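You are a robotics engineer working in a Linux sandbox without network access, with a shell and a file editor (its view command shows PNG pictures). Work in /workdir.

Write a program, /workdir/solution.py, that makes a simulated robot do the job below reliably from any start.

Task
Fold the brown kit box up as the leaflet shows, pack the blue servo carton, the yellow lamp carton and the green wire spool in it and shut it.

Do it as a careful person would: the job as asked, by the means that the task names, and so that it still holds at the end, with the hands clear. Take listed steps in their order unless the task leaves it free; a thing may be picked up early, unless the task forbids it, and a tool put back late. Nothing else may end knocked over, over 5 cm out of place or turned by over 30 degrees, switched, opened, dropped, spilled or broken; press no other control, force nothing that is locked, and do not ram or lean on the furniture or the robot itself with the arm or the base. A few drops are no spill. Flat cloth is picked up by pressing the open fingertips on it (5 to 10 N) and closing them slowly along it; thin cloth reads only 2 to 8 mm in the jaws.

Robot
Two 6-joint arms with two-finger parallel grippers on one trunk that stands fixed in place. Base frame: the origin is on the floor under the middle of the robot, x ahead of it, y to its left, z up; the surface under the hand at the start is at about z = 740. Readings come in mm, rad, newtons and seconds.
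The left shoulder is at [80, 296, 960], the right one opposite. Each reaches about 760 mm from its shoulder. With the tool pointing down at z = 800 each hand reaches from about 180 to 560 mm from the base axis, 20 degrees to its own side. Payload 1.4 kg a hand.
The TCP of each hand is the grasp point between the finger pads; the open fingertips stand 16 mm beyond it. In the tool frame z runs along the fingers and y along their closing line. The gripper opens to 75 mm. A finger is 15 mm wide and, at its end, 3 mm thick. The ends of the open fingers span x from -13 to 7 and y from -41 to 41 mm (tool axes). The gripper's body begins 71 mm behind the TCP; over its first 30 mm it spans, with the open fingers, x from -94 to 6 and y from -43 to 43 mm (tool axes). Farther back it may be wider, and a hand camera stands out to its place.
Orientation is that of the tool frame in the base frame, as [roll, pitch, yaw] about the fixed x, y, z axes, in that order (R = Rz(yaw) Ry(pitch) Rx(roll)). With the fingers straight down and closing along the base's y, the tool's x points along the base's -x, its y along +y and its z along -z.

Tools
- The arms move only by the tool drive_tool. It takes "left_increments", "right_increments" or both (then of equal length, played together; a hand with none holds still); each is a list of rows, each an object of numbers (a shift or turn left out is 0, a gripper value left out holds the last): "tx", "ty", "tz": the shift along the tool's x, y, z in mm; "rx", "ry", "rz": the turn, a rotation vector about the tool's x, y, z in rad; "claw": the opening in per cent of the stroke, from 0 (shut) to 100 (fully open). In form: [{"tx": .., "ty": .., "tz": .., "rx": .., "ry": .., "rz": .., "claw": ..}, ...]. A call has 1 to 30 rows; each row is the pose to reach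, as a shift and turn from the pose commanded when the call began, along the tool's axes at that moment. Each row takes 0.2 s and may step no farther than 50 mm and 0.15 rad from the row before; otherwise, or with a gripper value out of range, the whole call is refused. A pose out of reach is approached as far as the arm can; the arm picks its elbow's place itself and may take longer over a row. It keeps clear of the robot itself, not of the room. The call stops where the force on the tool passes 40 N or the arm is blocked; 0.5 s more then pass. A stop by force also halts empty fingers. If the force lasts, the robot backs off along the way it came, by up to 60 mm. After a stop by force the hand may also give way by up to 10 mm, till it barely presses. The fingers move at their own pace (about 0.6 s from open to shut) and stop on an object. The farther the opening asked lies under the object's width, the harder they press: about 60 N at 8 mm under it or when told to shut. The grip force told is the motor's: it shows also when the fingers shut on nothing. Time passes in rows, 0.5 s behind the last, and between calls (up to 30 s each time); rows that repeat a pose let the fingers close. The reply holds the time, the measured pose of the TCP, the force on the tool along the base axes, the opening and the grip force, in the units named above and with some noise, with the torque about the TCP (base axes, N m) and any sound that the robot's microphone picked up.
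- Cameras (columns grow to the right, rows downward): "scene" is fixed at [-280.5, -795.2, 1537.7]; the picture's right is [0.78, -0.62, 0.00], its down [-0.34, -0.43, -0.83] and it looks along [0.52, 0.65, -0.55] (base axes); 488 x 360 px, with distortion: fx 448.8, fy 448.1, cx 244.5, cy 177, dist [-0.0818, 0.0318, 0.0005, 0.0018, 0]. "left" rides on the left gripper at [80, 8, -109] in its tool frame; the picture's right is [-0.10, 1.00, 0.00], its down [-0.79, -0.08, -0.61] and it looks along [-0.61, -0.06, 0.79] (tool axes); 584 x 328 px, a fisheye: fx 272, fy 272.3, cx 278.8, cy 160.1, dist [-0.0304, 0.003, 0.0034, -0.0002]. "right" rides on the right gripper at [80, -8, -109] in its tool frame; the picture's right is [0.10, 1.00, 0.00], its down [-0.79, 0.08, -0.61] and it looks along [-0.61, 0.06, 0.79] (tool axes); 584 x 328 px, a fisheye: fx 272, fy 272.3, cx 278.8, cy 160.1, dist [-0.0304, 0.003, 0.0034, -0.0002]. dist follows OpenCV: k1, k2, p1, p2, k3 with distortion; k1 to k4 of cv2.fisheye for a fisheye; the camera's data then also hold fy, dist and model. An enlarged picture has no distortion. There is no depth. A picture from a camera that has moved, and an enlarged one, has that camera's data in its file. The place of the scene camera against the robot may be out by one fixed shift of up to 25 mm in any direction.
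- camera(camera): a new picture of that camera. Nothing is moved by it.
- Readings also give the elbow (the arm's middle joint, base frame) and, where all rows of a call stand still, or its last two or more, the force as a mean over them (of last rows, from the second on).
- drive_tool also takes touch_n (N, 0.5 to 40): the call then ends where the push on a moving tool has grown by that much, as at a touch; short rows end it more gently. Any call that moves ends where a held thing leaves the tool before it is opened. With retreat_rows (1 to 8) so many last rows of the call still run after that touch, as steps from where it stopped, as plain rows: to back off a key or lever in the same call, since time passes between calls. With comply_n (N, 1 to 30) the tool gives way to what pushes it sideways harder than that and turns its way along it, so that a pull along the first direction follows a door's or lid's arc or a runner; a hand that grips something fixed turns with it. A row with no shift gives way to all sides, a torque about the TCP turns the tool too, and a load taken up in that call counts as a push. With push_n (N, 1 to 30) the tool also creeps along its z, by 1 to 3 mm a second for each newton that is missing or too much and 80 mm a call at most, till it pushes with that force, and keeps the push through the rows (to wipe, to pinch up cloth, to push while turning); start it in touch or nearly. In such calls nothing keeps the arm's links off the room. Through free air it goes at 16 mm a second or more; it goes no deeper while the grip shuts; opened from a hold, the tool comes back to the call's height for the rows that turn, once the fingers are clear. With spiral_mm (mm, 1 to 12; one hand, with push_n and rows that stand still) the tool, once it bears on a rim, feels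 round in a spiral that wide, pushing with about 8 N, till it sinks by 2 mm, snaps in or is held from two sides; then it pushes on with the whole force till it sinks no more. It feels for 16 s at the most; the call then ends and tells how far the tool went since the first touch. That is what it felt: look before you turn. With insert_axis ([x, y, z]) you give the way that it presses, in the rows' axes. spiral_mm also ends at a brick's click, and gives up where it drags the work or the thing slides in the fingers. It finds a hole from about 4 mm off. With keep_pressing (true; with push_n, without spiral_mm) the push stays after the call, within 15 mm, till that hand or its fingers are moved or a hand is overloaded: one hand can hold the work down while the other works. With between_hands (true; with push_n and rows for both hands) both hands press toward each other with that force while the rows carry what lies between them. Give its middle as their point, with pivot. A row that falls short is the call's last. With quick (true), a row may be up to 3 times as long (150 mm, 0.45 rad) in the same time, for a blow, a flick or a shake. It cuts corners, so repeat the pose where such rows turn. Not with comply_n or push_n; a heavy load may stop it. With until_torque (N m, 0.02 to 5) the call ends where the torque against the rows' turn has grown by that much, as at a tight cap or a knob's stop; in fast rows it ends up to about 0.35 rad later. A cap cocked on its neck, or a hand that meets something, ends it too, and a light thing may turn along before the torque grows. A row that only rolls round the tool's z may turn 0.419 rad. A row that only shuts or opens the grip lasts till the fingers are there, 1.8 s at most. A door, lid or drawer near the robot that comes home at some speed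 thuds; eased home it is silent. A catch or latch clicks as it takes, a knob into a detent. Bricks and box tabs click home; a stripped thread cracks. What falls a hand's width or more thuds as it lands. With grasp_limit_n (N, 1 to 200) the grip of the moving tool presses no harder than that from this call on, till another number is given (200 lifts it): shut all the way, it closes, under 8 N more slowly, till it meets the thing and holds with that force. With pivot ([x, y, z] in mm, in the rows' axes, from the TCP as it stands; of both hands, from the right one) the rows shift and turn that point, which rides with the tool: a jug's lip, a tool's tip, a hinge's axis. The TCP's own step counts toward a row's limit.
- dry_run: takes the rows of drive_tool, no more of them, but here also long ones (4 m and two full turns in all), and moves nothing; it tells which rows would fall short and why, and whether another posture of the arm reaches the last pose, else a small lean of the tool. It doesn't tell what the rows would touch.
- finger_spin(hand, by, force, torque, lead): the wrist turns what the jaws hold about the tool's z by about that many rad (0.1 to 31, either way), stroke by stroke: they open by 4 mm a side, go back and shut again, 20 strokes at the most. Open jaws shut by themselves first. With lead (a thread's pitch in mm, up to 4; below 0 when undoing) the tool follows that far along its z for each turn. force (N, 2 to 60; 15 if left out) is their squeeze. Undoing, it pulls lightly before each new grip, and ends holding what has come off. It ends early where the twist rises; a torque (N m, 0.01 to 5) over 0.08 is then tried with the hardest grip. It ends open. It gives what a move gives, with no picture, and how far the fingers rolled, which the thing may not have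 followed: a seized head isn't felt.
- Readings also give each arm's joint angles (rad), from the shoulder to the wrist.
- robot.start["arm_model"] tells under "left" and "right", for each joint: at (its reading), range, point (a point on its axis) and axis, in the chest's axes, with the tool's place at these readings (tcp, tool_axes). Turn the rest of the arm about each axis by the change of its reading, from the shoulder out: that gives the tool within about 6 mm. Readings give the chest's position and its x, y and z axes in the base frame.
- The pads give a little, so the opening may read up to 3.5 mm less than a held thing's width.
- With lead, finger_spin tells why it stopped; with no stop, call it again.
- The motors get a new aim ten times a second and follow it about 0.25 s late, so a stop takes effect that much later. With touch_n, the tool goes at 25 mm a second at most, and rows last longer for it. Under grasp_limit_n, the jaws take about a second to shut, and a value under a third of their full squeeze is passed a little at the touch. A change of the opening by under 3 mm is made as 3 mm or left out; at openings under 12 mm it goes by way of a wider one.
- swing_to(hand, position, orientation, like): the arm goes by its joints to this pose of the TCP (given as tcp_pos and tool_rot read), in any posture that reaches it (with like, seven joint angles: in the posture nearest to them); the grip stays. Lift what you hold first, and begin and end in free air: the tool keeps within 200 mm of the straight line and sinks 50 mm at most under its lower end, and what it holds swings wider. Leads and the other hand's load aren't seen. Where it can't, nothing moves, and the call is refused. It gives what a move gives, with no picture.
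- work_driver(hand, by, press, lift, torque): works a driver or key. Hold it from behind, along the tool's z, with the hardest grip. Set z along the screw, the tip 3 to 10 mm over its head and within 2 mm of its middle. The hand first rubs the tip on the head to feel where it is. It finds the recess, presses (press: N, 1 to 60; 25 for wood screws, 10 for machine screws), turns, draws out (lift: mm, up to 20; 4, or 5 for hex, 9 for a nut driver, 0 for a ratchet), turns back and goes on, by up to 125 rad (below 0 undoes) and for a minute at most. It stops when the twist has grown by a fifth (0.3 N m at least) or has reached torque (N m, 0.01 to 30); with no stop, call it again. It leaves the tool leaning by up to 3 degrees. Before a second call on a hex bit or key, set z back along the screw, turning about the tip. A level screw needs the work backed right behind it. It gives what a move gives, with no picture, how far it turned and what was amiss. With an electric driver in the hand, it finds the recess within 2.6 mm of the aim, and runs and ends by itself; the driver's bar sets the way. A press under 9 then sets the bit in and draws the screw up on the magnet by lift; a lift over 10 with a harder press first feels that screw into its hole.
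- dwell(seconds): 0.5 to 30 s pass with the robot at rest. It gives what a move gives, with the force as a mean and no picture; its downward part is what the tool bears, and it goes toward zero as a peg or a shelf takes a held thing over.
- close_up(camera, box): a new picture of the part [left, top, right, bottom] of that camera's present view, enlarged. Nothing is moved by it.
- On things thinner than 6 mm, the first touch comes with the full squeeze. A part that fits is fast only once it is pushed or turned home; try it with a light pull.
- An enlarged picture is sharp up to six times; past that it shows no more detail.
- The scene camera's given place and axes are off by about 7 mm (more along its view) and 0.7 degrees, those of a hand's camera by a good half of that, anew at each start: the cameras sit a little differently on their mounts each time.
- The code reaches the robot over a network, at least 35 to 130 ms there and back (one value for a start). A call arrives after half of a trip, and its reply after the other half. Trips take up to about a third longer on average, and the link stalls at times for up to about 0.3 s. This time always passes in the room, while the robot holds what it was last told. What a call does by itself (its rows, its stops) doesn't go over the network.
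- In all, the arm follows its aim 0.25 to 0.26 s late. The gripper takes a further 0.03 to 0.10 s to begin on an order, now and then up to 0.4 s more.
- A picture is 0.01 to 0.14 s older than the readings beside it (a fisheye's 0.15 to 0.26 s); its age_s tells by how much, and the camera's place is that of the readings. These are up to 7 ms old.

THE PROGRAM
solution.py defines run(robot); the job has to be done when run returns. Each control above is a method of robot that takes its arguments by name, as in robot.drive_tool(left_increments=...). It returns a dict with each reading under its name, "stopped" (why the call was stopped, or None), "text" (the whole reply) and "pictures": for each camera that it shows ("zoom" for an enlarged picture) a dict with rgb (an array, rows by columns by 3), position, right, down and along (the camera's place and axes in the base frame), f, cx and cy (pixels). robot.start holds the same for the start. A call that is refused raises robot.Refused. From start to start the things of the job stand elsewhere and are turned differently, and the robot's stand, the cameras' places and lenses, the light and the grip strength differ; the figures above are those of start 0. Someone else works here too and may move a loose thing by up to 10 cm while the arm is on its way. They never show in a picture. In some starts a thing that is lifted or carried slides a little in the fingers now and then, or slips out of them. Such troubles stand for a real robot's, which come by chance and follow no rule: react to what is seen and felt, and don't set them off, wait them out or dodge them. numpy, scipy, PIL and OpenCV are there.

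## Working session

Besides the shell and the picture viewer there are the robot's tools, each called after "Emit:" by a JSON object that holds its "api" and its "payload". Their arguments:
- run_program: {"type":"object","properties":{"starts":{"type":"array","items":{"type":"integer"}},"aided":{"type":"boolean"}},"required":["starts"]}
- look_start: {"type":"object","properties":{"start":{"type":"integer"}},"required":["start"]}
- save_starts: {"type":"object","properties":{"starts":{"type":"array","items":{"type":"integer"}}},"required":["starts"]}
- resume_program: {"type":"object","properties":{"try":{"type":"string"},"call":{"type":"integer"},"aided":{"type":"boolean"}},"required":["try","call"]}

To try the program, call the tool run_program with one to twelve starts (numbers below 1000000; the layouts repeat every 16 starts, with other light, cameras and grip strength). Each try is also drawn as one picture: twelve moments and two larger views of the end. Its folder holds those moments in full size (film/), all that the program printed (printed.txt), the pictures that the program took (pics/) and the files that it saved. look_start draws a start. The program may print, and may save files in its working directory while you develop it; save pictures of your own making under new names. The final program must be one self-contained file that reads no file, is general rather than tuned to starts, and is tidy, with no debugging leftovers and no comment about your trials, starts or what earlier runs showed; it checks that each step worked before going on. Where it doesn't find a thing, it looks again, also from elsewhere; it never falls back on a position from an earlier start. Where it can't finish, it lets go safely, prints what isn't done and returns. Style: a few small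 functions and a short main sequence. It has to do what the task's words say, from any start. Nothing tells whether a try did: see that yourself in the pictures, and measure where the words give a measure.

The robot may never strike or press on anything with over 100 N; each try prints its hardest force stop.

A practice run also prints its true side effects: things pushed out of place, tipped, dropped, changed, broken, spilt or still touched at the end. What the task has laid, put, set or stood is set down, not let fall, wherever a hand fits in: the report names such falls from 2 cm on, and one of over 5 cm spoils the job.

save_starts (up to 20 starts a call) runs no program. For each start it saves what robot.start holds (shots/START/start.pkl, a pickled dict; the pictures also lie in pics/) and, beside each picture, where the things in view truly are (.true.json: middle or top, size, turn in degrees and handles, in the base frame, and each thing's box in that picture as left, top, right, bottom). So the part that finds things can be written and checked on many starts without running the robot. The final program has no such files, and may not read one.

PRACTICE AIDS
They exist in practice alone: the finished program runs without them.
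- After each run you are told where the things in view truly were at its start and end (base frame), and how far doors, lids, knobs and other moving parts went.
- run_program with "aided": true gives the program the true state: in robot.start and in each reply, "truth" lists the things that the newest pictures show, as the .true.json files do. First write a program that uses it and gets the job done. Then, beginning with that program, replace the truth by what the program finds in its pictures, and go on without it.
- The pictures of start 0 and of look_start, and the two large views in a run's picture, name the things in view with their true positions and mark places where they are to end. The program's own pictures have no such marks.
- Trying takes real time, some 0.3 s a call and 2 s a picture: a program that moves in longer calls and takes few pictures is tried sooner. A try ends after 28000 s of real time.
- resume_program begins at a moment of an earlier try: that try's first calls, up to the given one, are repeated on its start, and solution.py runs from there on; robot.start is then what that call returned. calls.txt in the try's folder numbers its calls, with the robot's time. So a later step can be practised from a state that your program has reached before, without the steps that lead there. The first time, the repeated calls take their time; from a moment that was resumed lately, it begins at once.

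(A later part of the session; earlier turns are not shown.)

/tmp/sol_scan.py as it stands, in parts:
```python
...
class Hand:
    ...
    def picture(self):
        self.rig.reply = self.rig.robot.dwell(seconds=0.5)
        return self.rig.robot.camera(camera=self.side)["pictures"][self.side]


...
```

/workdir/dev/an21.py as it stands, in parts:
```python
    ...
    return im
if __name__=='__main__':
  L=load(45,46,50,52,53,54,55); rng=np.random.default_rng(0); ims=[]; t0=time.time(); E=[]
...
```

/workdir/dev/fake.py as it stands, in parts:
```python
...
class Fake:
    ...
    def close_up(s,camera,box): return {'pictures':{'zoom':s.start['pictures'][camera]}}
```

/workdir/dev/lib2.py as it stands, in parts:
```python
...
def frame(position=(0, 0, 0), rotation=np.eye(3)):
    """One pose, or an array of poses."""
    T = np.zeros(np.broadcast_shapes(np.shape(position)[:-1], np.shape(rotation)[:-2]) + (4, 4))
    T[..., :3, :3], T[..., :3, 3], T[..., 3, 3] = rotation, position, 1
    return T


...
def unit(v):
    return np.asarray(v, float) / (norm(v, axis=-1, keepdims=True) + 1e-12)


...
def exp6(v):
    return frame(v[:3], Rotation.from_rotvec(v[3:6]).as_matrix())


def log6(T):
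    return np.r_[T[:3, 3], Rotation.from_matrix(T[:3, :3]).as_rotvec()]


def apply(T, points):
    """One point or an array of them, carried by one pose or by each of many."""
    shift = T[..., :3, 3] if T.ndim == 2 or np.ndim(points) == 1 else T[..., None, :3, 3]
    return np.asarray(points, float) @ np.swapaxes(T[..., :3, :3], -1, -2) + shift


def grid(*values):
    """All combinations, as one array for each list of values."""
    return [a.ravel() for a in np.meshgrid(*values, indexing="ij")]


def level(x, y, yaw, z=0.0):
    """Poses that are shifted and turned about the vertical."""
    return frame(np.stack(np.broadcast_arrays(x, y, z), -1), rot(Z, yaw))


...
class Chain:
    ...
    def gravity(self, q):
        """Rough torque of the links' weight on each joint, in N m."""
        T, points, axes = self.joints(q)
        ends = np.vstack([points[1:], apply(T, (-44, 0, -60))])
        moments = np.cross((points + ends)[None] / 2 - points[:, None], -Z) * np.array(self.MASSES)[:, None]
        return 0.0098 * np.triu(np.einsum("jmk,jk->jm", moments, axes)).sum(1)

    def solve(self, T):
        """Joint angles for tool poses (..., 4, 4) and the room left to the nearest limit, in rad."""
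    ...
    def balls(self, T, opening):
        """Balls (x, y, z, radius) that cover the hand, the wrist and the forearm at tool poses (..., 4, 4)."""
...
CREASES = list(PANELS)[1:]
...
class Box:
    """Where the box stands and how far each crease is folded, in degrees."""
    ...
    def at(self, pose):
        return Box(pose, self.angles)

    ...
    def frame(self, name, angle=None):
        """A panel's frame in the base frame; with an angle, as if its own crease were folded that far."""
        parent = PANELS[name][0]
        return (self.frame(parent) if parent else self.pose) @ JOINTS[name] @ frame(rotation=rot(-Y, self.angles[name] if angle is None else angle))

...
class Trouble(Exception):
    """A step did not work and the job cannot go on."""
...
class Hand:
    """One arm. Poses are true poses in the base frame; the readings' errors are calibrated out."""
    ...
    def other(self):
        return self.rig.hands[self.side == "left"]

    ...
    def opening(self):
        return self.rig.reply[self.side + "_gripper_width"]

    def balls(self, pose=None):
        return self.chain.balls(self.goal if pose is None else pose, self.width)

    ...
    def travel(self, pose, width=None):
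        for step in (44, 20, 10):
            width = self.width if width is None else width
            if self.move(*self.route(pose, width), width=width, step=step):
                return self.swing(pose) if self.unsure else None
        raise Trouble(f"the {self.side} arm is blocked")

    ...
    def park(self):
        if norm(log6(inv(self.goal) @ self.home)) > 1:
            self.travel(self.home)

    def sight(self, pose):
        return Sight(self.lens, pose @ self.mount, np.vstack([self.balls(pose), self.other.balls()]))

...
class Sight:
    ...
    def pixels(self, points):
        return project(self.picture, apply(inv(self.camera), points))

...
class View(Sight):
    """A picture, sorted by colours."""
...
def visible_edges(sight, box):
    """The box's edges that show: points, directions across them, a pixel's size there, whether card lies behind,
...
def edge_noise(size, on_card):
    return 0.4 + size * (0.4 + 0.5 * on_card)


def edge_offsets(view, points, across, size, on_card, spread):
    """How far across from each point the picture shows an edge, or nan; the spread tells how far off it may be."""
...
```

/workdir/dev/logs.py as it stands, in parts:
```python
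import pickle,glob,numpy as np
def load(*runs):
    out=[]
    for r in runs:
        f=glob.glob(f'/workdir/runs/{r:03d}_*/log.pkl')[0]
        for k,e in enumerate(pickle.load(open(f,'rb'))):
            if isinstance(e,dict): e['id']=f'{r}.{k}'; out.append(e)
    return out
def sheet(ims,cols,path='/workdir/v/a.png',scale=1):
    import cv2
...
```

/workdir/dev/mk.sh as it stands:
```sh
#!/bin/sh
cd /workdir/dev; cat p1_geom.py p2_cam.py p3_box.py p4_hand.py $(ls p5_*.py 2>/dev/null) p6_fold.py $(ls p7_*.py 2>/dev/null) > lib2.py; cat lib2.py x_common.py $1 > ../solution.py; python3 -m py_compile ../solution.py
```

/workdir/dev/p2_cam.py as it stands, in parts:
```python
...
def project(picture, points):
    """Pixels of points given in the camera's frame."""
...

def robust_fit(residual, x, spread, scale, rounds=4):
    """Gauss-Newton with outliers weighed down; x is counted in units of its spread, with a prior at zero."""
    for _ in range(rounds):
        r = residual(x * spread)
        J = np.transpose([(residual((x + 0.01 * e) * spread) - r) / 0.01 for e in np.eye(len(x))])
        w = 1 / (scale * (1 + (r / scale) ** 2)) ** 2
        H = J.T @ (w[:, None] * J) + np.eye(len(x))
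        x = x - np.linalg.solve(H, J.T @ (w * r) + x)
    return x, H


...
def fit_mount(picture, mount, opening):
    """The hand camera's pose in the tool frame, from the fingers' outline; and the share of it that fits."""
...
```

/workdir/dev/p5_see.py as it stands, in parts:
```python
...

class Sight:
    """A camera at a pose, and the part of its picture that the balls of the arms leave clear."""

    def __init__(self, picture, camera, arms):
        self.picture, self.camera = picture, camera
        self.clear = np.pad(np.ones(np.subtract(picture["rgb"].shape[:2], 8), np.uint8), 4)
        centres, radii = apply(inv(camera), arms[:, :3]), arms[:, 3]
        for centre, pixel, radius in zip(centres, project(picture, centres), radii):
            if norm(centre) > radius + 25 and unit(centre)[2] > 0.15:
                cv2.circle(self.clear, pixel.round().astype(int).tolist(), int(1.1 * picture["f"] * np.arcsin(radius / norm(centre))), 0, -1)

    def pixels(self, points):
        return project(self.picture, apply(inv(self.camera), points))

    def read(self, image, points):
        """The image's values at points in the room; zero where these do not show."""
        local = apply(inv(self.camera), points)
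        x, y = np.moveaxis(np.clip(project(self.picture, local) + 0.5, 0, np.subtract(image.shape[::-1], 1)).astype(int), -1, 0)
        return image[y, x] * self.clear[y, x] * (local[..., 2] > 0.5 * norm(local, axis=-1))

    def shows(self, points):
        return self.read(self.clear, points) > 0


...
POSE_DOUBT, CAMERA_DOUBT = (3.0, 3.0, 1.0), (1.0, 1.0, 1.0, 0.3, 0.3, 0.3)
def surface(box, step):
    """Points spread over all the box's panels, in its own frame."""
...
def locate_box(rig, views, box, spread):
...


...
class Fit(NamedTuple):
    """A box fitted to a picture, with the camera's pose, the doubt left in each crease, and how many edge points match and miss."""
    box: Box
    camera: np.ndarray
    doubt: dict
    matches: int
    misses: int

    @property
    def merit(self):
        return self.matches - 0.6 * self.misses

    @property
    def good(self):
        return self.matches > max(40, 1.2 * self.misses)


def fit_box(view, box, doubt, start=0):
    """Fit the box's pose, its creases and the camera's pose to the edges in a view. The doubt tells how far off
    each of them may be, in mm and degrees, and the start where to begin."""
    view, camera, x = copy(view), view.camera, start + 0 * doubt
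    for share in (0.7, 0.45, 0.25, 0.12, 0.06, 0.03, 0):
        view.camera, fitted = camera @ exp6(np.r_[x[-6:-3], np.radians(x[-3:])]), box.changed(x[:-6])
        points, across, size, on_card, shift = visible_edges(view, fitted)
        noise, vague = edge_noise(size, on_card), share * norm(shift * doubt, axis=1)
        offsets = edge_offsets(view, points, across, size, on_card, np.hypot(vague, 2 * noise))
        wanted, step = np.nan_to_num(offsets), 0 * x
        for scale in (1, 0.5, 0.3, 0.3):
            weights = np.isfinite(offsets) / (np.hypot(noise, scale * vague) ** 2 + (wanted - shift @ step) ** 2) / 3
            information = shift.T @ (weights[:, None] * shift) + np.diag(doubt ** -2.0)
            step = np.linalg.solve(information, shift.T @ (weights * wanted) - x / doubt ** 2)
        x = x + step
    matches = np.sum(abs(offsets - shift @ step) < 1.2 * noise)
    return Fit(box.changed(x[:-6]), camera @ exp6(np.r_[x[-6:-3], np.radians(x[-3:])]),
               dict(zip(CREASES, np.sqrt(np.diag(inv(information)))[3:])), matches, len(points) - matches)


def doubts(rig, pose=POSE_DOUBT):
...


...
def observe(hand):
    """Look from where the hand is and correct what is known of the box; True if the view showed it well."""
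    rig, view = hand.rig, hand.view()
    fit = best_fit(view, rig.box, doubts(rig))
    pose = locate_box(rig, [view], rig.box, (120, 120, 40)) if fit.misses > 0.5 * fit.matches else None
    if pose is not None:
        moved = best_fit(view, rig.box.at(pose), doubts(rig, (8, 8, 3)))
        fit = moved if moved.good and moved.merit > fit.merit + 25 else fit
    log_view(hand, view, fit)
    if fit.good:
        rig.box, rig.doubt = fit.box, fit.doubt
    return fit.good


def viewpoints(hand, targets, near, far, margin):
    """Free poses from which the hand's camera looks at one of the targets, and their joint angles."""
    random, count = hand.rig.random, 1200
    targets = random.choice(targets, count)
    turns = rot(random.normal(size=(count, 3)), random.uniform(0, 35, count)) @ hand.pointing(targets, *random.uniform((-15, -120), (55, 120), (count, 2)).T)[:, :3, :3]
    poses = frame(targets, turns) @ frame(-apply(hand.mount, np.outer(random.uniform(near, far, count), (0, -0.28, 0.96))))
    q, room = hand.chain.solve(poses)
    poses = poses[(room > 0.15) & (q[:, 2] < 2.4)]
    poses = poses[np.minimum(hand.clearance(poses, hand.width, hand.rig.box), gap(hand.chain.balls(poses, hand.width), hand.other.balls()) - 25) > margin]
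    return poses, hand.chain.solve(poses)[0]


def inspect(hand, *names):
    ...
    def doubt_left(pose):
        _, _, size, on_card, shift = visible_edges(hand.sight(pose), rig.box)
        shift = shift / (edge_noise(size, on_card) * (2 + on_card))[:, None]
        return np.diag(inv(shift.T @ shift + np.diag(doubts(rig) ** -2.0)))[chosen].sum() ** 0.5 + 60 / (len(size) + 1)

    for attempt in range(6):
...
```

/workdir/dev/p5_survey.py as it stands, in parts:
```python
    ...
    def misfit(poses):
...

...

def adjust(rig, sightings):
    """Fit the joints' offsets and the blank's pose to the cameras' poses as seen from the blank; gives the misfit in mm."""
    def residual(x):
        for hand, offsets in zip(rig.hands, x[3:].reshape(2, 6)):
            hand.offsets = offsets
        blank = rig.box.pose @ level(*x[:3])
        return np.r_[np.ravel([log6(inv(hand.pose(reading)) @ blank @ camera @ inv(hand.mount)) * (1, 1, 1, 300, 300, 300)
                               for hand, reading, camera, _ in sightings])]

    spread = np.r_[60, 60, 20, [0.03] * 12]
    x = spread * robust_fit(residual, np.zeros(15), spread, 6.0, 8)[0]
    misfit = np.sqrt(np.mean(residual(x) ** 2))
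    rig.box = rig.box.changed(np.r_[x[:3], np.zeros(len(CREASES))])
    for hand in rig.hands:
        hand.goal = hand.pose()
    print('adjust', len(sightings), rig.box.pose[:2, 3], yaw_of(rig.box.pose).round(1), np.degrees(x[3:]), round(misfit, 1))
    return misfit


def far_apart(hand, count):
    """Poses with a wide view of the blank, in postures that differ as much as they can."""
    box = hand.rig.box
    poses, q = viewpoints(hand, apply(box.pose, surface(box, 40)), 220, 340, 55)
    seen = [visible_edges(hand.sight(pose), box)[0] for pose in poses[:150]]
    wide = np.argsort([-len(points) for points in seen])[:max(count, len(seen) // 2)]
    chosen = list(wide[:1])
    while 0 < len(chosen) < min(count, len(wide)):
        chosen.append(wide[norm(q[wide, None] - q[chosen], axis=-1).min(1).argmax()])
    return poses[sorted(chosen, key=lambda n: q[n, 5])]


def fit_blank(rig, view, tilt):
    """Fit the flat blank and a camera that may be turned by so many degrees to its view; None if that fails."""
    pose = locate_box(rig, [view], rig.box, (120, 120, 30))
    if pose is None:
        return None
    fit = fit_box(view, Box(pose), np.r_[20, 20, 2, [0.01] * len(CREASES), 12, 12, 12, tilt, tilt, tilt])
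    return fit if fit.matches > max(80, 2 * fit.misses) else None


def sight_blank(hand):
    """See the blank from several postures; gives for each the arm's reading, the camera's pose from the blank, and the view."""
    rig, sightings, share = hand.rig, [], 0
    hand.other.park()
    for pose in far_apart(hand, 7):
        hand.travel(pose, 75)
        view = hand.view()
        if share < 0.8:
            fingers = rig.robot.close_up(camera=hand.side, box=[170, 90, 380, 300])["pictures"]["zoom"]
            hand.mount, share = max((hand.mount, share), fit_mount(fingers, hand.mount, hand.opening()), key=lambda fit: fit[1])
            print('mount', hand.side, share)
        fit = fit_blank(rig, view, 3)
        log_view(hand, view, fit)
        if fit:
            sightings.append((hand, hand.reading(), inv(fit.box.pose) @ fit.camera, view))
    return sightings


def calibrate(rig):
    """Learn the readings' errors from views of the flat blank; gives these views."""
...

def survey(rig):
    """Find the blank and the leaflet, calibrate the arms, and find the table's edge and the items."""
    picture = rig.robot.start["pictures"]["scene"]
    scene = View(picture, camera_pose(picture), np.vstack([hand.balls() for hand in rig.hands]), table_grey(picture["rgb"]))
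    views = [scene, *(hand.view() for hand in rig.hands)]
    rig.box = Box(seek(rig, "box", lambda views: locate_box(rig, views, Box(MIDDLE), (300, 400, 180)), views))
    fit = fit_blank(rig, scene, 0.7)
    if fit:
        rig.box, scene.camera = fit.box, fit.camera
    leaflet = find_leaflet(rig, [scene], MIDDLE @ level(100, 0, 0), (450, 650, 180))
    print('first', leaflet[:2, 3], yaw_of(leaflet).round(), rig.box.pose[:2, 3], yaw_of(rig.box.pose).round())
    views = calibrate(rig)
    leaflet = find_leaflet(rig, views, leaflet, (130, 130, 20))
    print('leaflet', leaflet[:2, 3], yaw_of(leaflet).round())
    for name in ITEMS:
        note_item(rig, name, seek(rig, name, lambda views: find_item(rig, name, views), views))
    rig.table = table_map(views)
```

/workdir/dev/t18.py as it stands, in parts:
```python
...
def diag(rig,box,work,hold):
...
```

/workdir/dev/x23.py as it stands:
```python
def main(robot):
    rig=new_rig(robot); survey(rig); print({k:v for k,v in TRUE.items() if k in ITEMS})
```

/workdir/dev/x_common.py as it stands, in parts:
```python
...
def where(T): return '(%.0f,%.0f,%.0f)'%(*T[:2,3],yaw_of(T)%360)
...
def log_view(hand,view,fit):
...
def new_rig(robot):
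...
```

```bash
cd /workdir/dev; cat >> x_common.py <<'E'
_out=open('dev.txt','w',buffering=1) if '/workdir/dev' not in os.getcwd() else None
_print=print
def print(*a,**k): _print(*a,**k,file=_out)
E
cat > vw.py <<'E'
from fake import *
from logs import sheet
import glob
globals().update({k:v for k,v in vars(S).items() if not k.startswith('__') and k!='print'})
def entries(run):
    L=pickle.load(open(glob.glob(f'/workdir/runs/{run}*/log.pkl')[0],'rb'))
    for k,e in enumerate(L): e['pic']['rgb']=cv2.imdecode(e['pic']['rgb'],1); e['id']=f'{run}.{k}'
    return L
def view_of(e,camera=None): return View(e['pic'],e['pose']@e['mount'] if camera is None else camera,np.vstack(e['balls']),e['grey'])
def draw(v,box,camera=None,tag='',s=1):
    v=copy(v); v.camera=v.camera if camera is None else camera; im=v.picture['rgb'].copy(); im[v.clear==0]=im[v.clear==0]*.6+(40,0,0); im=cv2.resize(im,None,fx=s,fy=s,interpolation=cv2.INTER_CUBIC)
    p,a,size,card,J=visible_edges(v,box); o=edge_offsets(v,p,a,size,card,2+0*size)
    for u,ok,c in zip(v.pixels(p),abs(o)<1.2*edge_noise(size,card),card): cv2.circle(im,tuple(int(t) for t in (u+.5)*s),2,((0,255,255) if c else (0,255,0)) if ok else (255,0,0),-1)
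    cv2.putText(im,tag,(5,20),0,.6,(255,255,0),2); return im
if __name__=='__main__':
    ims=[]
    for a in sys.argv[1:]:
        run,ks=a.split(':'); L=entries(run)
        for k in ks.split(','):
            e=L[int(k)]; f=e['fit']; ims.append(draw(view_of(e),Box(*(f[:2] if f else e['true'])),f[2] if f else None,e['id']))
    sheet(ims,min(3,len(ims)),scale=.9 if len(ims)>2 else 1.3)
E
./mk.sh x23.py; python vw.py 057_start4:7,8,10,12,21,24 057_start13:5,9,8 057_start1:4 057_start6:9,12
```

```text
(no output)
```

View /workdir/v/a.png

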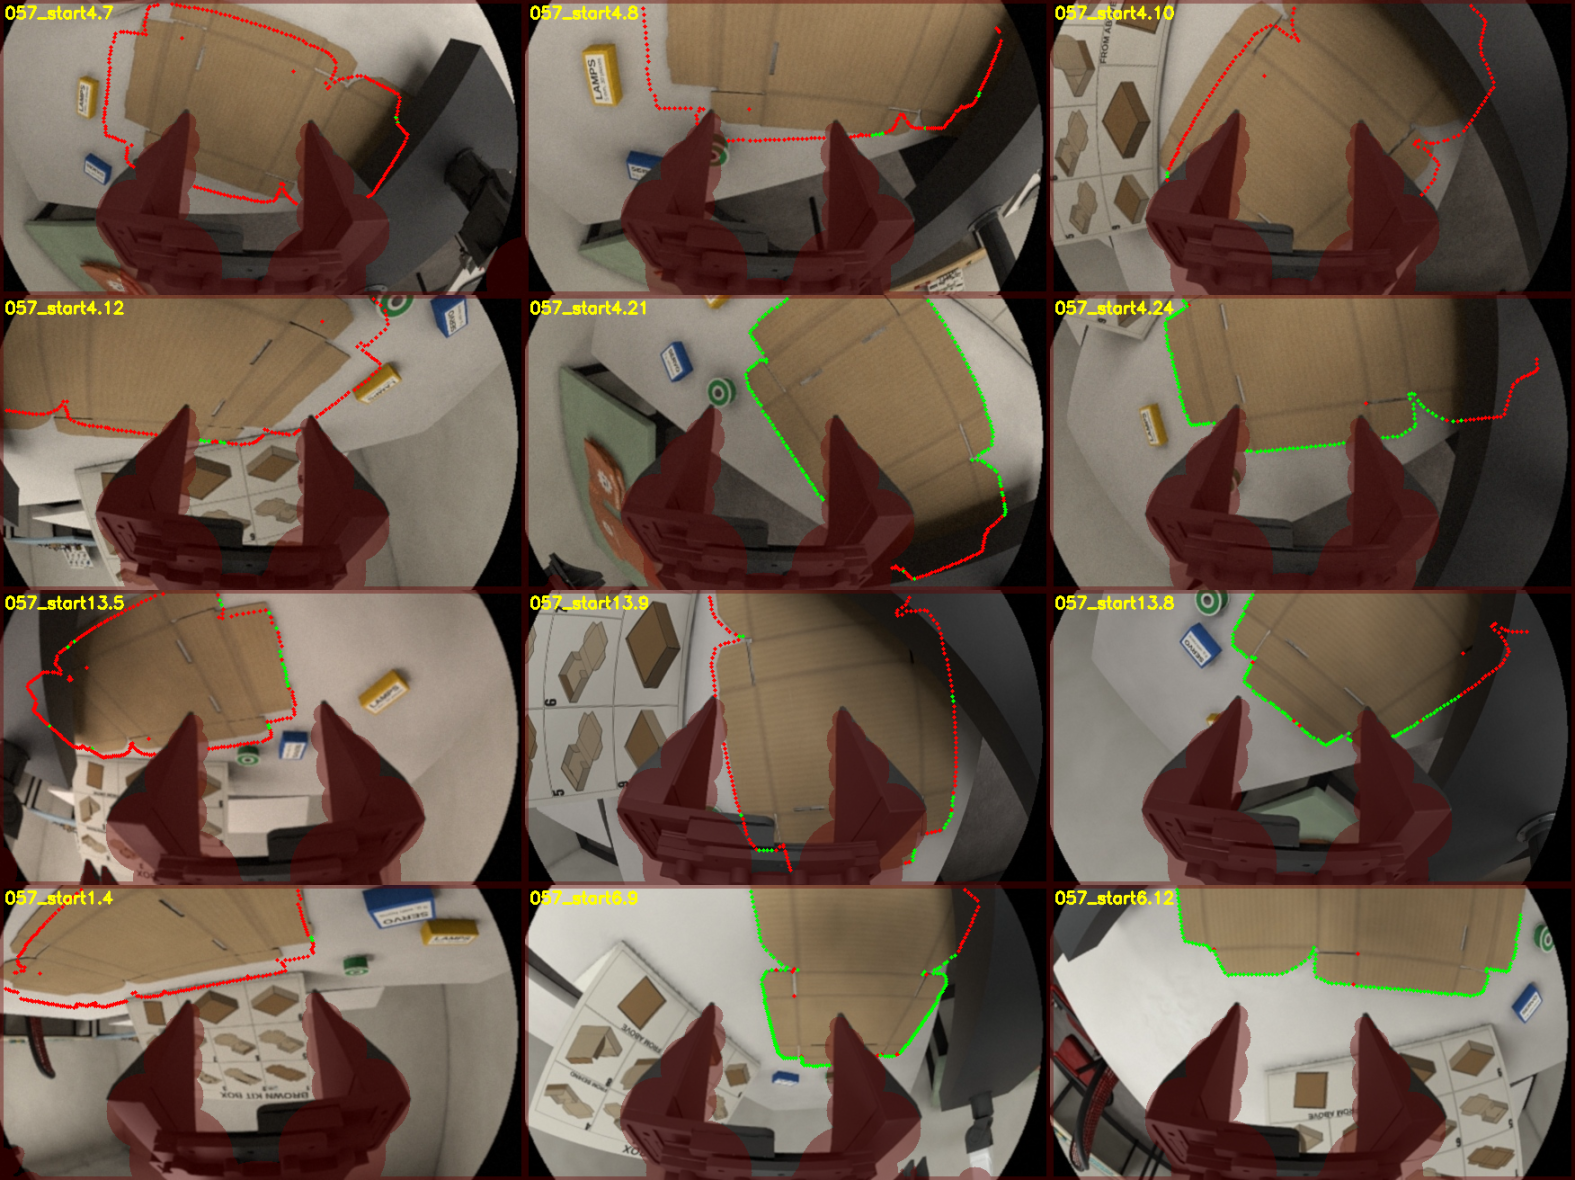

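```bash
cd /workdir/dev; python - <<'E'
s=open('p5_see.py').read()
s=s.replace('''class Sight:
    """A camera at a pose, and the part of its picture that the balls of the arms leave clear."""
''','''SHELF_BALLS = np.c_[(*grid((120, 70, 10), np.arange(-405, 406, 27), 845, 50),)]


class Sight:
    """A camera at a pose, and the part of its picture that the shelf and the balls of the arms leave clear."""
''')
s=s.replace('''        centres, radii = apply(inv(camera), arms[:, :3]), arms[:, 3]
        for centre, pixel, radius in zip(centres, project(picture, centres), radii):
            if norm(centre) > radius + 25 and unit(centre)[2] > 0.15:
                cv2.circle(self.clear, pixel.round().astype(int).tolist(), int(1.1 * picture["f"] * np.arcsin(radius / norm(centre))), 0, -1)
''','''        balls = np.vstack([arms, SHELF_BALLS])
        centres = apply(inv(camera), balls[:, :3])
        far = norm(centres, axis=1)
        circles = np.c_[project(picture, centres), 1.1 * picture["f"] * np.arcsin(np.minimum(balls[:, 3] / far, 1))]
        for x, y, radius in circles[(far > balls[:, 3] + 25) & (centres[:, 2] > 0.15 * far)].round().astype(int).tolist():
            cv2.circle(self.clear, (x, y), radius, 0, -1)
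''')
s=s.replace('''    """A box fitted to a picture, with the camera's pose, the doubt left in each crease, and how many edge points match and miss."""
    box: Box
    camera: np.ndarray
    doubt: dict
''','''    """A box fitted to a picture, with the camera's pose, the covariance that is left, and how many edge points match and miss."""
    box: Box
    camera: np.ndarray
    covariance: np.ndarray
''')
s=s.replace('''np.radians(x[-3:])]),
               dict(zip(CREASES, np.sqrt(np.diag(inv(information)))[3:])), matches, len(points) - matches)''','''np.radians(x[-3:])]), inv(information), matches, len(points) - matches)''')
s=s.replace("rig.box, rig.doubt = fit.box, fit.doubt","rig.box, rig.doubt = fit.box, dict(zip(CREASES, np.sqrt(np.diag(fit.covariance)[3:])))")
s=s.replace('''def viewpoints(''','''def information(sight, box):
    """How much a view would tell of the box's pose, its creases and the camera's pose."""
    _, _, size, on_card, shift = visible_edges(sight, box)
    shift = shift / (edge_noise(size, on_card) * (2 + on_card))[:, None]
    return shift.T @ shift


def viewpoints(''')
s=s.replace('''        _, _, size, on_card, shift = visible_edges(hand.sight(pose), rig.box)
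        shift = shift / (edge_noise(size, on_card) * (2 + on_card))[:, None]
        return np.diag(inv(shift.T @ shift + np.diag(doubts(rig) ** -2.0)))[chosen].sum() ** 0.5 + 60 / (len(size) + 1)
''','''        left = np.diag(inv(information(hand.sight(pose), rig.box) + np.diag(doubts(rig) ** -2.0)))
        return left[chosen].sum() ** 0.5
''')
open('p5_see.py','w').write(s)
s=open('p5_survey.py').read()
i=s.index('def adjust('); j=s.index('def survey(')
s=s[:i]+'''def far_apart(hand, count):
    """Poses with a good view of the blank, in postures that differ as much as they can."""
    box = hand.rig.box
    poses, q = viewpoints(hand, apply(box.pose, surface(box, 40)), 220, 340, 55)
    told = np.array([np.linalg.slogdet(information(hand.sight(pose), box)[-6:, -6:] + np.eye(6) / 100)[1] for pose in poses[:200]])
    good = np.argsort(-told)[:max(count, len(told) // 3)]
    chosen = list(good[:1])
    while len(chosen) < min(count, len(good)):
        chosen.append(good[norm(q[good, None] - q[chosen], axis=-1).min(1).argmax()])
    return poses[sorted(chosen, key=lambda n: q[n, 5])]


def shoot_blank(hand):
    """Views of the blank from several postures, each with the arm's reading; the camera's mount is fitted on the way."""
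    shots, share = [], 0
    hand.other.park()
    for pose in far_apart(hand, 7):
        hand.travel(pose, 75)
        shots.append((hand, hand.reading(), hand.view()))
        log_view(hand, shots[-1][2], None)
        if share < 0.74:
            fingers = hand.rig.robot.close_up(camera=hand.side, box=[170, 90, 380, 300])["pictures"]["zoom"]
            hand.mount, share = max((hand.mount, share), fit_mount(fingers, hand.mount, hand.opening()), key=lambda fit: fit[1])
    return [(hand, reading, view) for hand, reading, view in shots]


def fit_blank(view, pose, loose):
    """Fit the flat blank near a pose, and the camera, to a view; None if that fails."""
    fit = None if pose is None else fit_box(view, Box(pose), np.r_[loose[:3], [0.01] * len(CREASES), loose[3:]])
    return fit if fit and fit.matches > max(70, 2 * fit.misses) else None


def adjust(rig, sightings):
    """Fit the joints' offsets and the blank's pose to the cameras' poses as seen from the blank; gives each view's misfit."""
    def residual(x):
        for hand, offsets in zip(rig.hands, x[3:].reshape(2, 6)):
            hand.offsets = offsets
        blank, errors = rig.box.pose @ level(*x[:3]), []
        for hand, reading, fit in sightings:
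            off = log6(inv(fit.camera) @ fit.box.pose @ inv(blank) @ hand.pose(reading) @ hand.mount)
            doubt = np.linalg.cholesky(fit.covariance[-6:, -6:] + np.diag(np.square(CAMERA_DOUBT)))
            errors.append(np.linalg.solve(doubt, np.r_[off[:3], np.degrees(off[3:])]))
        return np.ravel(errors)

    spread = np.r_[60, 60, 20, np.radians([0.7, 0.7, 0.7, 2, 2, 2] * 2)]
    x = np.zeros(15)
    for scale in (15, 5, 2.5):
        x = robust_fit(residual, x, spread, scale, 3, 1)[0]
    misfits = norm(residual(x * spread).reshape(-1, 6), axis=1)
    rig.box = rig.box.at(rig.box.pose @ level(*(x * spread)[:3]))
    print('adjust', len(sightings), where(rig.box.pose), np.degrees(x * spread)[3:], misfits)
    return misfits


def learn_offsets(rig, shots):
    """Calibrate both arms from their shots; True if enough of these then agree."""
    for slack in (1, 0.5, 0.3):
        sightings = []
        for hand, reading, view in shots:
            view.camera = hand.pose(reading) @ hand.mount
            pose = locate_box(rig, [view], rig.box, (120, 120, 30)) if slack == 1 else rig.box.pose
            fit = fit_blank(view, pose, np.r_[0.01, 0.01, 0.01, slack * np.array([25, 25, 25, 5, 5, 5])])
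            sightings += [(hand, reading, fit)] * bool(fit)
        misfits = adjust(rig, sightings) if sightings else []
    agreeing = [hand for (hand, *_), misfit in zip(sightings, misfits) if misfit < 6]
    return all(agreeing.count(hand) >= 5 for hand in rig.hands)


def calibrate(rig):
    """Learn the readings' errors from views of the flat blank; gives these views."""
    for _ in range(3):
        shots = [shot for hand in rig.hands for shot in shoot_blank(hand)]
        agreed = learn_offsets(rig, shots)
        for hand in rig.hands:
            hand.goal = hand.pose()
        if agreed:
            return [view for *_, view in shots]
    raise Trouble("the hands cannot be calibrated")


'''+s[j:]
s=s.replace("    return [(hand, reading, view) for hand, reading, view in shots]\n","    return shots\n")
s=s.replace("fit = fit_blank(rig, scene, 0.7)","fit = fit_blank(scene, locate_box(rig, [scene], rig.box, (120, 120, 30)), (20, 20, 2, 12, 12, 12, 0.7, 0.7, 0.7))")
open('p5_survey.py','w').write(s)
s=open('p2_cam.py').read()
s=s.replace('''def robust_fit(residual, x, spread, scale, rounds=4):''','''def robust_fit(residual, x, spread, scale, rounds=4, noise=None):''')
s=s.replace("w = 1 / (scale * (1 + (r / scale) ** 2)) ** 2","w = 1 / ((noise or scale) * (1 + (r / scale) ** 2)) ** 2")
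open('p2_cam.py','w').write(s)
E
./mk.sh x23.py; cat > an25.py <<'E'
from vw import *
def replay(run,i,ks):
    L=entries(run); f=Fake(i); rig=S.new_rig(f); H={h.side:h for h in rig.hands}; shots=[]
    for k in ks:
        e=L[k]; h=H[e['side']]; h.mount=e['mount']; shots.append((h,e['reading'],view_of(e)))
    rig.box=Box(L[0]['prior'][0]); return rig,shots,L[0]['true'][0]
if __name__=='__main__':
  for run,i,ks in (('057_start1',1,range(14)),('057_start4',4,range(14)),('057_start4',4,range(14,28)),('057_start4',4,range(28,42)),('057_start6',6,range(14)),('057_start13',13,range(14))):
    rig,shots,T=replay(run,i,ks); t=time.time(); ok=learn_offsets(rig,shots); print(run,ok,where(T),round(time.time()-t,1))
E
OMP_NUM_THREADS=1 python an25.py
```

```text
adjust 13 (490,-48,171) [ 1.1 -0.4 -0.3 -1.2  1.8  1.7 -0.6 -0.4 -0.  -0.3 -0.2 -0.2] [1.4 1.4 1.7 1.5 1.9 2.1 1.5 1.7 0.8 1.3 1.6 3.  3.7]
adjust 14 (490,-48,171) [ 1.1 -0.5 -0.3 -1.3  1.8  1.7 -0.6 -0.4 -0.  -0.4 -0.2 -0.3] [1.3 1.6 1.5 1.5 2.  1.8 2.3 1.5 1.7 0.8 1.3 1.6 3.  3.7]
adjust 14 (490,-48,171) [ 1.1 -0.5 -0.3 -1.3  1.8  1.7 -0.6 -0.4 -0.  -0.4 -0.2 -0.3] [1.3 1.6 1.5 1.5 2.  1.7 2.3 1.5 1.7 0.8 1.3 1.6 2.9 3.7]
057_start1 True (490,-44,172) 12.4
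adjust 13 (368,-158,102) [-3.1  0.1 -0.4  1.2 -1.7 -4.   2.7 -0.6 -0.9 -5.1  0.4 -2.2] [0.6 2.2 1.7 2.  1.3 1.2 2.  1.4 1.9 2.1 1.8 2.2 1.5]
adjust 14 (369,-157,102) [-3.2  0.  -0.3  1.2 -1.7 -4.1  2.8 -0.7 -0.6 -5.4  0.4 -2.1] [0.6 2.1 1.7 2.1 1.2 1.2 1.8 1.5 1.3 2.1 1.4 1.9 2.  1.4]
adjust 14 (369,-157,102) [-3.2  0.  -0.3  1.2 -1.7 -4.1  2.8 -0.8 -0.6 -5.4  0.4 -2.1] [0.6 2.1 1.7 2.1 1.2 1.2 1.8 1.5 1.3 2.1 1.3 1.9 2.  1.3]
057_start4 True (353,-169,99) 11.1
adjust 14 (369,-158,102) [-3.   0.  -0.2  0.9 -1.6 -3.9  2.5 -0.9 -0.5 -5.3  0.2 -2.4] [1.3 2.1 2.8 1.5 2.2 1.5 1.9 1.4 2.  2.  0.5 1.9 1.9 1.6]
adjust 14 (369,-158,102) [-3.1  0.  -0.2  1.  -1.6 -3.9  2.5 -1.  -0.4 -5.4  0.2 -2.4] [1.3 2.1 2.8 1.4 2.2 1.5 1.9 1.5 1.8 1.9 0.6 1.8 1.8 1.7]
adjust 14 (369,-158,102) [-3.1  0.  -0.2  1.  -1.6 -3.9  2.5 -1.  -0.4 -5.4  0.2 -2.4] [1.3 2.1 2.8 1.4 2.2 1.4 1.9 1.4 1.8 1.9 0.5 1.8 1.8 1.7]
057_start4 True (353,-169,99) 10.8
adjust 12 (366,-159,101) [-2.9  0.3 -0.3  1.1 -1.7 -4.1  2.7 -1.2 -0.  -5.3  0.4 -1.9] [0.9 2.5 2.5 1.1 1.8 2.  2.7 1.4 3.4 0.9 2.4 1.4]
adjust 14 (368,-157,102) [-3.2  0.2 -0.3  1.1 -1.7 -4.2  2.8 -0.9 -0.4 -5.4  0.3 -1.9] [0.8 2.4 2.5 1.1 1.7 1.9 2.7 1.8 2.6 1.  1.1 1.9 2.5 1.2]
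adjust 14 (368,-157,102) [-3.2  0.2 -0.3  1.1 -1.7 -4.2  2.8 -0.9 -0.4 -5.4  0.3 -1.9] [0.7 2.3 2.5 1.1 1.7 1.9 2.7 1.8 2.6 1.  1.1 1.9 2.5 1.1]
057_start4 True (353,-169,99) 10.7
adjust 14 (335,4,154) [-0.7  0.1 -0.8 -0.4 -0.3 -2.8 -0.1  0.1 -0.8 -1.2 -0.9  2.7] [2.  1.8 3.7 2.5 1.  2.1 3.1 3.3 1.5 1.8 1.5 1.9 2.6 3.8]
adjust 14 (335,4,154) [-0.7  0.1 -0.8 -0.4 -0.3 -2.8 -0.1  0.1 -0.8 -1.2 -0.9  2.7] [2.  1.8 3.7 2.5 1.  2.2 3.  3.2 1.5 1.8 1.5 1.9 2.5 3.7]
adjust 14 (335,5,154) [-0.7  0.  -0.8 -0.4 -0.3 -2.8 -0.1  0.1 -0.8 -1.2 -0.9  2.7] [2.  1.8 3.7 2.5 1.  2.1 2.9 3.1 1.5 1.8 1.4 1.9 2.5 3.7]
057_start6 True (330,0,154) 11.7
adjust 14 (266,-168,139) [ 1.2 -0.2 -0.2 -0.7  0.5 -0.  -1.4 -0.2 -0.   1.9 -0.4 -1.3] [2.9 1.9 2.6 0.7 1.3 2.1 1.9 1.5 1.4 2.6 1.5 2.1 2.6 1.2]
adjust 14 (266,-168,139) [ 1.2 -0.2 -0.2 -0.7  0.5 -0.  -1.4 -0.2 -0.1  1.9 -0.4 -1.4] [2.9 1.9 2.5 0.7 1.3 2.1 1.7 1.5 1.4 2.1 1.5 2.1 2.4 1.2]
adjust 14 (266,-168,139) [ 1.2 -0.2 -0.2 -0.7  0.5 -0.  -1.4 -0.2 -0.1  1.9 -0.4 -1.3] [2.9 1.9 2.5 0.7 1.3 2.1 1.7 1.5 1.4 2.1 1.4 2.1 2.3 1.3]
057_start13 True (274,-165,140) 10.9
```

```bash
cd /workdir/dev; cat > an26.py <<'E'
from an25 import *
from scipy.optimize import least_squares
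S.print=lambda *a:None
D={}
for run,i,ks in (('057_start1',1,range(14)),('057_start4',4,range(42)),('057_start6',6,range(14)),('057_start13',13,range(14))):
    rig,shots,T=replay(run,i,ks); keep=[]
    old=S.adjust
    def spy(rig,s): keep[:]=s; return old(rig,s)
    S.adjust=spy; learn_offsets(rig,shots); S.adjust=old
    D[i]=(T,[(h.side,r,inv(f.box.pose)@f.camera,f.covariance[-6:,-6:],h.mount) for h,r,f in keep])
pickle.dump(D,open('cal1.pkl','wb'))
E
OMP_NUM_THREADS=1 python an26.py; cat > an27.py <<'E'
from vw import *
from scipy.optimize import least_squares
D=pickle.load(open('cal1.pkl','rb'))
R=np.radians
def fit(h,T,obs,pri):
    # offsets6, tool6, base6, flex5
    def model(x,r):
        q=h.chain.solve(r)[0]; g=h.chain.gravity(q)
        return exp6(np.r_[0,0,0,0,0,0])@frame(np.r_[h.chain.base,900])@exp6(x[12:18])@frame(-np.r_[h.chain.base,900])@h.chain.pose(q+x[:6]+(Hand.FLEX+x[18:24])*g)@inv(h.chain.pose(q))@r@exp6(x[6:12])
    def res(z):
        x=z*pri; out=[]
        for _,r,cam,cov,m in obs:
            off=log6(inv(T@cam)@model(x,r)@m); out.append(np.linalg.solve(np.linalg.cholesky(cov+np.diag(np.square(CAMERA_DOUBT))),np.r_[off[:3],np.degrees(off[3:])]))
        return np.r_[np.ravel(out),z]
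    s=least_squares(res,np.zeros(24)); x=s.x*pri
    e=np.array([log6(inv(r)@model(x,r)) for _,r,*_ in obs])
    return np.sqrt((s.fun[:-24]**2).sum()/len(obs)),x,e
J=R([3]*6); Z6=np.zeros(6); TO=np.r_[[8]*3,R([3]*3)]
for i,(T,obs) in D.items():
    rig=S.new_rig(Fake(i))
    for h in rig.hands:
        o=[a for a in obs if a[0]==h.side]; print('start',i,h.side,len(o))
        for tag,pri in (('joints',np.r_[J,Z6,Z6,Z6]),('tool',np.r_[Z6,TO,Z6,Z6]),('j+tool',np.r_[J,TO,Z6,Z6]),('j+base',np.r_[J,Z6,[5]*3,R([1]*3),Z6]),('j+flex',np.r_[J,Z6,Z6,0,.003,.005,.02,.02,.02])):
            m,x,e=fit(h,T,o,pri); sel=np.r_[np.degrees(x[:6]),x[6:9],np.degrees(x[9:12]),x[12:15],np.degrees(x[15:18]),x[18:]*1000][pri>0]
            print('  ',tag,round(m,1),sel,*(['tcp err',norm(e[:,:3],axis=1).mean().round(1),np.degrees(norm(e[:,3:],axis=1)).mean().round(1)] if tag=='j+tool' else []))
E
OMP_NUM_THREADS=1 python an27.py
```

```text
start 1 left 7
   joints 1.9 [ 0.8 -0.8  0.2 -1.4  1.9  2. ]
   tool 9.2 [-4.  -0.6 -4.5 -0.9 -0.9 -1.5]
   j+tool 1.5 [ 0.8 -0.9  0.2 -1.2  2.   1.1 -0.6 -1.2  0.3  0.  -0.4 -0.9] tcp err 3.4 2.2
   j+base 1.2 [ 0.4 -0.1 -0.4 -1.1  1.3  2.  -2.6 -0.7 -2.   0.1 -0.8 -0. ]
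   j+flex 1.8 [ 0.8 -1.1  0.5 -1.3  1.9  2.   0.4 -0.6 -4.3 13.3  0. ]
start 1 right 7
   joints 2.4 [-0.2  0.  -0.6 -0.3 -0.1 -0.4]
   tool 3.3 [-4.2 -0.7 -2.2 -0.3 -0.8 -0.4]
   j+tool 1.4 [-0.2 -0.1 -0.5 -0.   0.1 -0.2 -2.1  0.2  0.3 -0.3 -0.5 -0.2] tcp err 2.7 0.6
   j+base 1.2 [-0.1  0.7  0.  -0.4 -0.2 -0.3  4.2 -0.2 -0.8  0.1 -1.3 -0. ]
   j+flex 2.2 [ -0.2   0.4  -0.9  -0.3  -0.   -0.4  -0.6   0.8   0.5 -13.2   0. ]
start 4 left 21
   joints 2.6 [-1.3  0.8 -1.4  1.8 -2.  -5.2]
   tool 5.6 [ 2.4  5.  -0.5  1.4 -0.8  3.8]
   j+tool 2.1 [-1.3  0.4 -1.1  1.8 -1.6 -2.7 -0.9  2.3  1.7  0.4 -0.5  2.4] tcp err 10.1 4.4
   j+base 1.5 [-0.3  0.2 -0.1  1.5 -2.2 -4.1 11.   2.2 -2.9 -0.1 -0.8  0. ]
   j+flex 2.4 [ -1.3   1.2  -1.6   1.7  -1.9  -5.2  -0.7   0.3   2.5 -20.7  -0. ]
start 4 right 21
   joints 7.1 [ 1.6 -4.3  4.1 -6.3  0.2 -0.3]
   tool 19.5 [-5.2  2.  -7.4  1.1 -2.3 -1.6]
   j+tool 6.4 [  1.6  -3.3   5.4  -8.6   0.4  -0.2  -0.5   0.6 -11.8  -0.3  -0.3  -0.1] tcp err 12.4 6.0
   j+base 1.3 [  0.1  -0.1  -0.7  -5.6   0.2  -1.7 -23.    2.1   0.2  -0.1  -0.6   0. ]
   j+flex 5.0 [ 1.8 -8.   6.5 -6.3  0.4 -0.1  7.1 -7.8 20.2 55.  -0. ]
start 6 left 7
   joints 2.6 [ 0.2 -0.2 -0.5 -0.6 -0.2 -2.1]
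   tool 5.5 [-3.1  2.9 -2.8 -0.1 -0.9  2.5]
   j+tool 1.7 [ 0.3 -0.4 -0.2 -0.8  0.1 -1.1 -1.4  1.5 -0.1  0.4 -0.6  1. ] tcp err 3.5 2.5
   j+base 1.6 [-0.4  1.5 -1.3 -0.2 -1.1 -2.5 -2.2 -1.6 -1.4 -0.2 -1.6  0. ]
   j+flex 2.4 [ 0.2 -0.8 -1.1 -0.6 -0.2 -2.1  0.9  2.5 -3.8 11.7 -0. ]
start 6 right 7
   joints 3.7 [-0.2 -1.2  1.  -1.5 -0.9  2.8]
   tool 6.0 [-1.9  3.2 -3.3 -0.4 -1.   2.9]
   j+tool 3.1 [-0.1 -0.8  1.5 -2.3 -0.7  1.5 -1.   1.6 -4.7 -0.4 -0.3  1.4] tcp err 4.6 3.2
   j+base 1.5 [-0.   0.7 -0.3 -1.4 -1.5  3.1 -3.  -5.4  0.5 -0.2 -1.2 -0. ]
   j+flex 2.7 [-0.1 -3.5 -0.1 -1.7 -0.7  2.9  4.1  4.1 12.7  5.1 -0. ]
start 13 left 7
   joints 1.9 [ 0.3 -0.3 -0.1 -0.9  0.6  0.2]
   tool 3.8 [-3.6  2.7 -2.  -0.9 -0.3  0.3]
   j+tool 1.7 [ 0.4 -0.  -0.2 -0.8  0.9  0.1 -0.7 -0.1 -1.3  0.  -0.4 -0.1] tcp err 2.7 0.6
   j+base 1.3 [ 0.4  0.8 -0.7 -0.8  0.1  0.6  0.9  2.9 -0.9 -0.1 -1.1 -0. ]
   j+flex 1.9 [ 0.3 -0.4 -0.6 -1.   0.7  0.2  0.2  1.9  1.5 -4.2 -0. ]
start 13 right 7
   joints 3.8 [-1.1  1.5 -2.3  2.3 -0.2 -2.2]
   tool 6.3 [ 0.4 -1.  -3.1  0.2  0.6 -1.3]
   j+tool 3.4 [-1.2  1.3 -2.6  2.7 -0.1 -1.1  1.2  1.4  2.3 -0.   0.2 -1.3] tcp err 6.5 2.7
   j+base 1.4 [-0.4  0.3 -0.5  2.3 -0.8 -1.6 10.7 -1.7 -2.  -0.3 -0.6 -0. ]
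   j+flex 2.8 [ -1.1   3.1  -3.9   2.3  -0.2  -2.2  -3.6   5.3  -2.2 -28.7  -0. ]
```

```bash
cd /workdir/dev; cat > an28.py <<'E'
from vw import *
from scipy.optimize import least_squares
D=pickle.load(open('cal1.pkl','rb'))
R=np.radians
def fit(h,T,obs,pri):
    def model(x,r):
        q=h.chain.solve(r)[0]; g=h.chain.gravity(q); B=frame(np.r_[h.chain.base,900])
        P=B@exp6(x[12:18])@inv(B)@h.chain.pose(q+x[:6]+(Hand.FLEX+x[18:24])*g)@inv(h.chain.pose(q))@r
        P[:3,:3]=(h.chain.pose(q+x[6:12])@inv(h.chain.pose(q)))[:3,:3]@P[:3,:3]
        return P
    def res(z):
        x=z*pri; out=[]
        for _,r,cam,cov,m in obs:
            off=log6(inv(T@cam)@model(x,r)@m); out.append(np.linalg.solve(np.linalg.cholesky(cov+np.diag(np.square(CAMERA_DOUBT))),np.r_[off[:3],np.degrees(off[3:])]))
        return np.r_[np.ravel(out),z]
    s=least_squares(res,np.zeros(24)); x=s.x*pri
    return np.sqrt((s.fun[:-24]**2).sum()/len(obs)),x
Z6=np.zeros(6); W=R([0,0,0,3,3,3])
for tag,pri in (('j+about tcp',np.r_[R([.5]*6),W,Z6,Z6]),('wrist+shift',np.r_[W,Z6,15,15,15,0,0,0,Z6]),('j+shift',np.r_[R([.5]*3+[3]*3),Z6,15,15,15,0,0,0,Z6]),('wrist+shift+pitch',np.r_[W,Z6,15,15,15,0,R(1),0,Z6]),('wrist+shift+flex',np.r_[W,Z6,15,15,15,0,0,0,0,.003,.005,.02,.02,0])):
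  print(tag)
  for i,(T,obs) in D.items():
    rig=S.new_rig(Fake(i))
    for h in rig.hands:
        o=[a for a in obs if a[0]==h.side]
        m,x=fit(h,T,o,pri); sel=np.r_[np.degrees(x[:12]),x[12:15],np.degrees(x[15:18]),x[18:]*1000][pri>0]
        print('  ',i,h.side[0],round(m,1),sel)
E
OMP_NUM_THREADS=1 python an28.py
```

```text
j+about tcp
   1 l 1.8 [ 0.5 -0.5 -0.4 -0.4  0.8  0.6 -0.8  1.   1.2]
   1 r 2.4 [-0.2 -0.1 -0.4 -0.5 -0.1 -0.1  0.2 -0.  -0.4]
   4 l 2.8 [-1.   0.4 -0.8  1.  -0.9 -2.9  0.6 -1.1 -2. ]
   4 r 6.1 [ 0.9 -1.3 -0.1 -1.5 -1.3 -0.7 -3.9  1.6 -0.3]
   6 l 2.6 [ 0.2  0.  -0.9 -0.2 -0.  -0.8 -0.5 -0.1 -1.3]
   6 r 3.2 [-0.1 -0.1 -0.6  0.4 -0.8  0.9 -1.6  0.1  2.1]
   13 l 1.9 [ 0.1 -0.1 -0.4 -0.4  0.  -0.  -0.3  0.6  0. ]
   13 r 3.2 [-1.1 -0.3 -0.3  0.1  0.1 -0.1  2.  -0.4 -2.1]
wrist+shift
   1 l 2.2 [-2.1  1.5  1.3 -6.1 -3.8  4.2]
   1 r 2.2 [-0.7 -0.1 -0.2  2.3 -0.9  2.4]
   4 l 1.8 [ 1.1 -1.7 -4.  11.2  4.1  0.5]
   4 r 1.6 [ -6.8   0.4  -1.8 -24.1   2.8   6.8]
   6 l 2.5 [-1.4 -0.2 -2.3 -1.6 -0.9  3.3]
   6 r 2.4 [-1.9 -0.8  3.  -4.4 -5.   2.8]
   13 l 2.0 [-1.2  0.5 -0.1 -1.9 -0.9  2.2]
   13 r 1.8 [ 1.7 -0.5 -1.2 11.9 -3.1  1. ]
j+shift
   1 l 1.6 [ 0.3 -0.6 -0.4 -1.2  1.7  1.5 -4.4 -2.1 -1.3]
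   1 r 2.0 [-0.2 -0.5  0.1 -0.4 -0.1 -0.4  3.   0.4  0. ]
   4 l 1.7 [-0.3 -0.3 -0.1  1.4 -1.8 -4.3 10.   2.2 -1.7]
   4 r 1.4 [  0.1  -0.5  -0.4  -6.    0.4  -1.7 -23.7   2.5   2.3]
   6 l 2.4 [-0.3  0.2 -0.6 -0.9 -0.3 -2.6 -3.4 -1.7  1.9]
   6 r 2.3 [-0.   0.3 -0.2 -2.  -0.8  3.  -5.1 -5.4  3.9]
   13 l 1.9 [ 0.3  0.1 -0.3 -1.   0.6  0.2 -1.2  0.9  1.1]
   13 r 1.7 [-0.2 -0.2 -0.1  1.9 -0.5 -1.4 11.6 -2.1 -0.3]
wrist+shift+pitch
   1 l 1.4 [-1.4  1.   1.6 -3.9 -4.  -1.2 -1. ]
   1 r 1.5 [-0.1 -0.3 -0.1  4.7 -1.  -2.8 -0.9]
   4 l 1.5 [ 1.5 -2.2 -3.8 13.   3.8 -3.2 -0.8]
   4 r 1.4 [ -6.4   0.2  -1.8 -22.7   3.    3.5  -0.6]
   6 l 2.2 [-0.8 -0.7 -2.2  1.1 -1.1 -1.3 -0.9]
   6 r 1.9 [-1.2 -1.3  3.1 -1.7 -4.5 -1.6 -0.9]
   13 l 1.6 [-0.7  0.   0.2  0.1 -1.  -2.  -0.9]
   13 r 1.6 [ 2.  -0.6 -1.2 12.8 -2.9 -1.5 -0.5]
wrist+shift+flex
   1 l 1.8 [-1.   1.5  1.3 -6.7 -3.2  0.6 -0.3 -1.9 -8.1  5.6]
   1 r 2.1 [ -0.8   0.   -0.2   2.9  -0.9   2.1  -0.5   1.   -2.7 -10.6]
   4 l 1.8 [ 1.3 -1.7 -4.  11.3  4.  -0.9 -0.2 -0.3 -0.8 -7.9]
   4 r 1.5 [ -6.    0.4  -1.8 -24.7   2.6   3.1  -0.4  -2.3  -0.4 -10.9]
   6 l 2.4 [-0.8 -0.2 -2.3 -2.1 -0.6  2.2  0.3 -1.5 -5.8 10. ]
   6 r 2.2 [ -2.2  -0.8   3.   -5.6  -5.3   5.    0.9  -0.4   2.6 -11.9]
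   13 l 1.9 [-0.8  0.6 -0.1 -2.8 -0.1  0.6  0.2 -1.9  2.1 -7.5]
   13 r 1.7 [ 1.7 -0.5 -1.2 11.9 -2.9  0.7 -0.3  0.3  5.2 -2.7]
```

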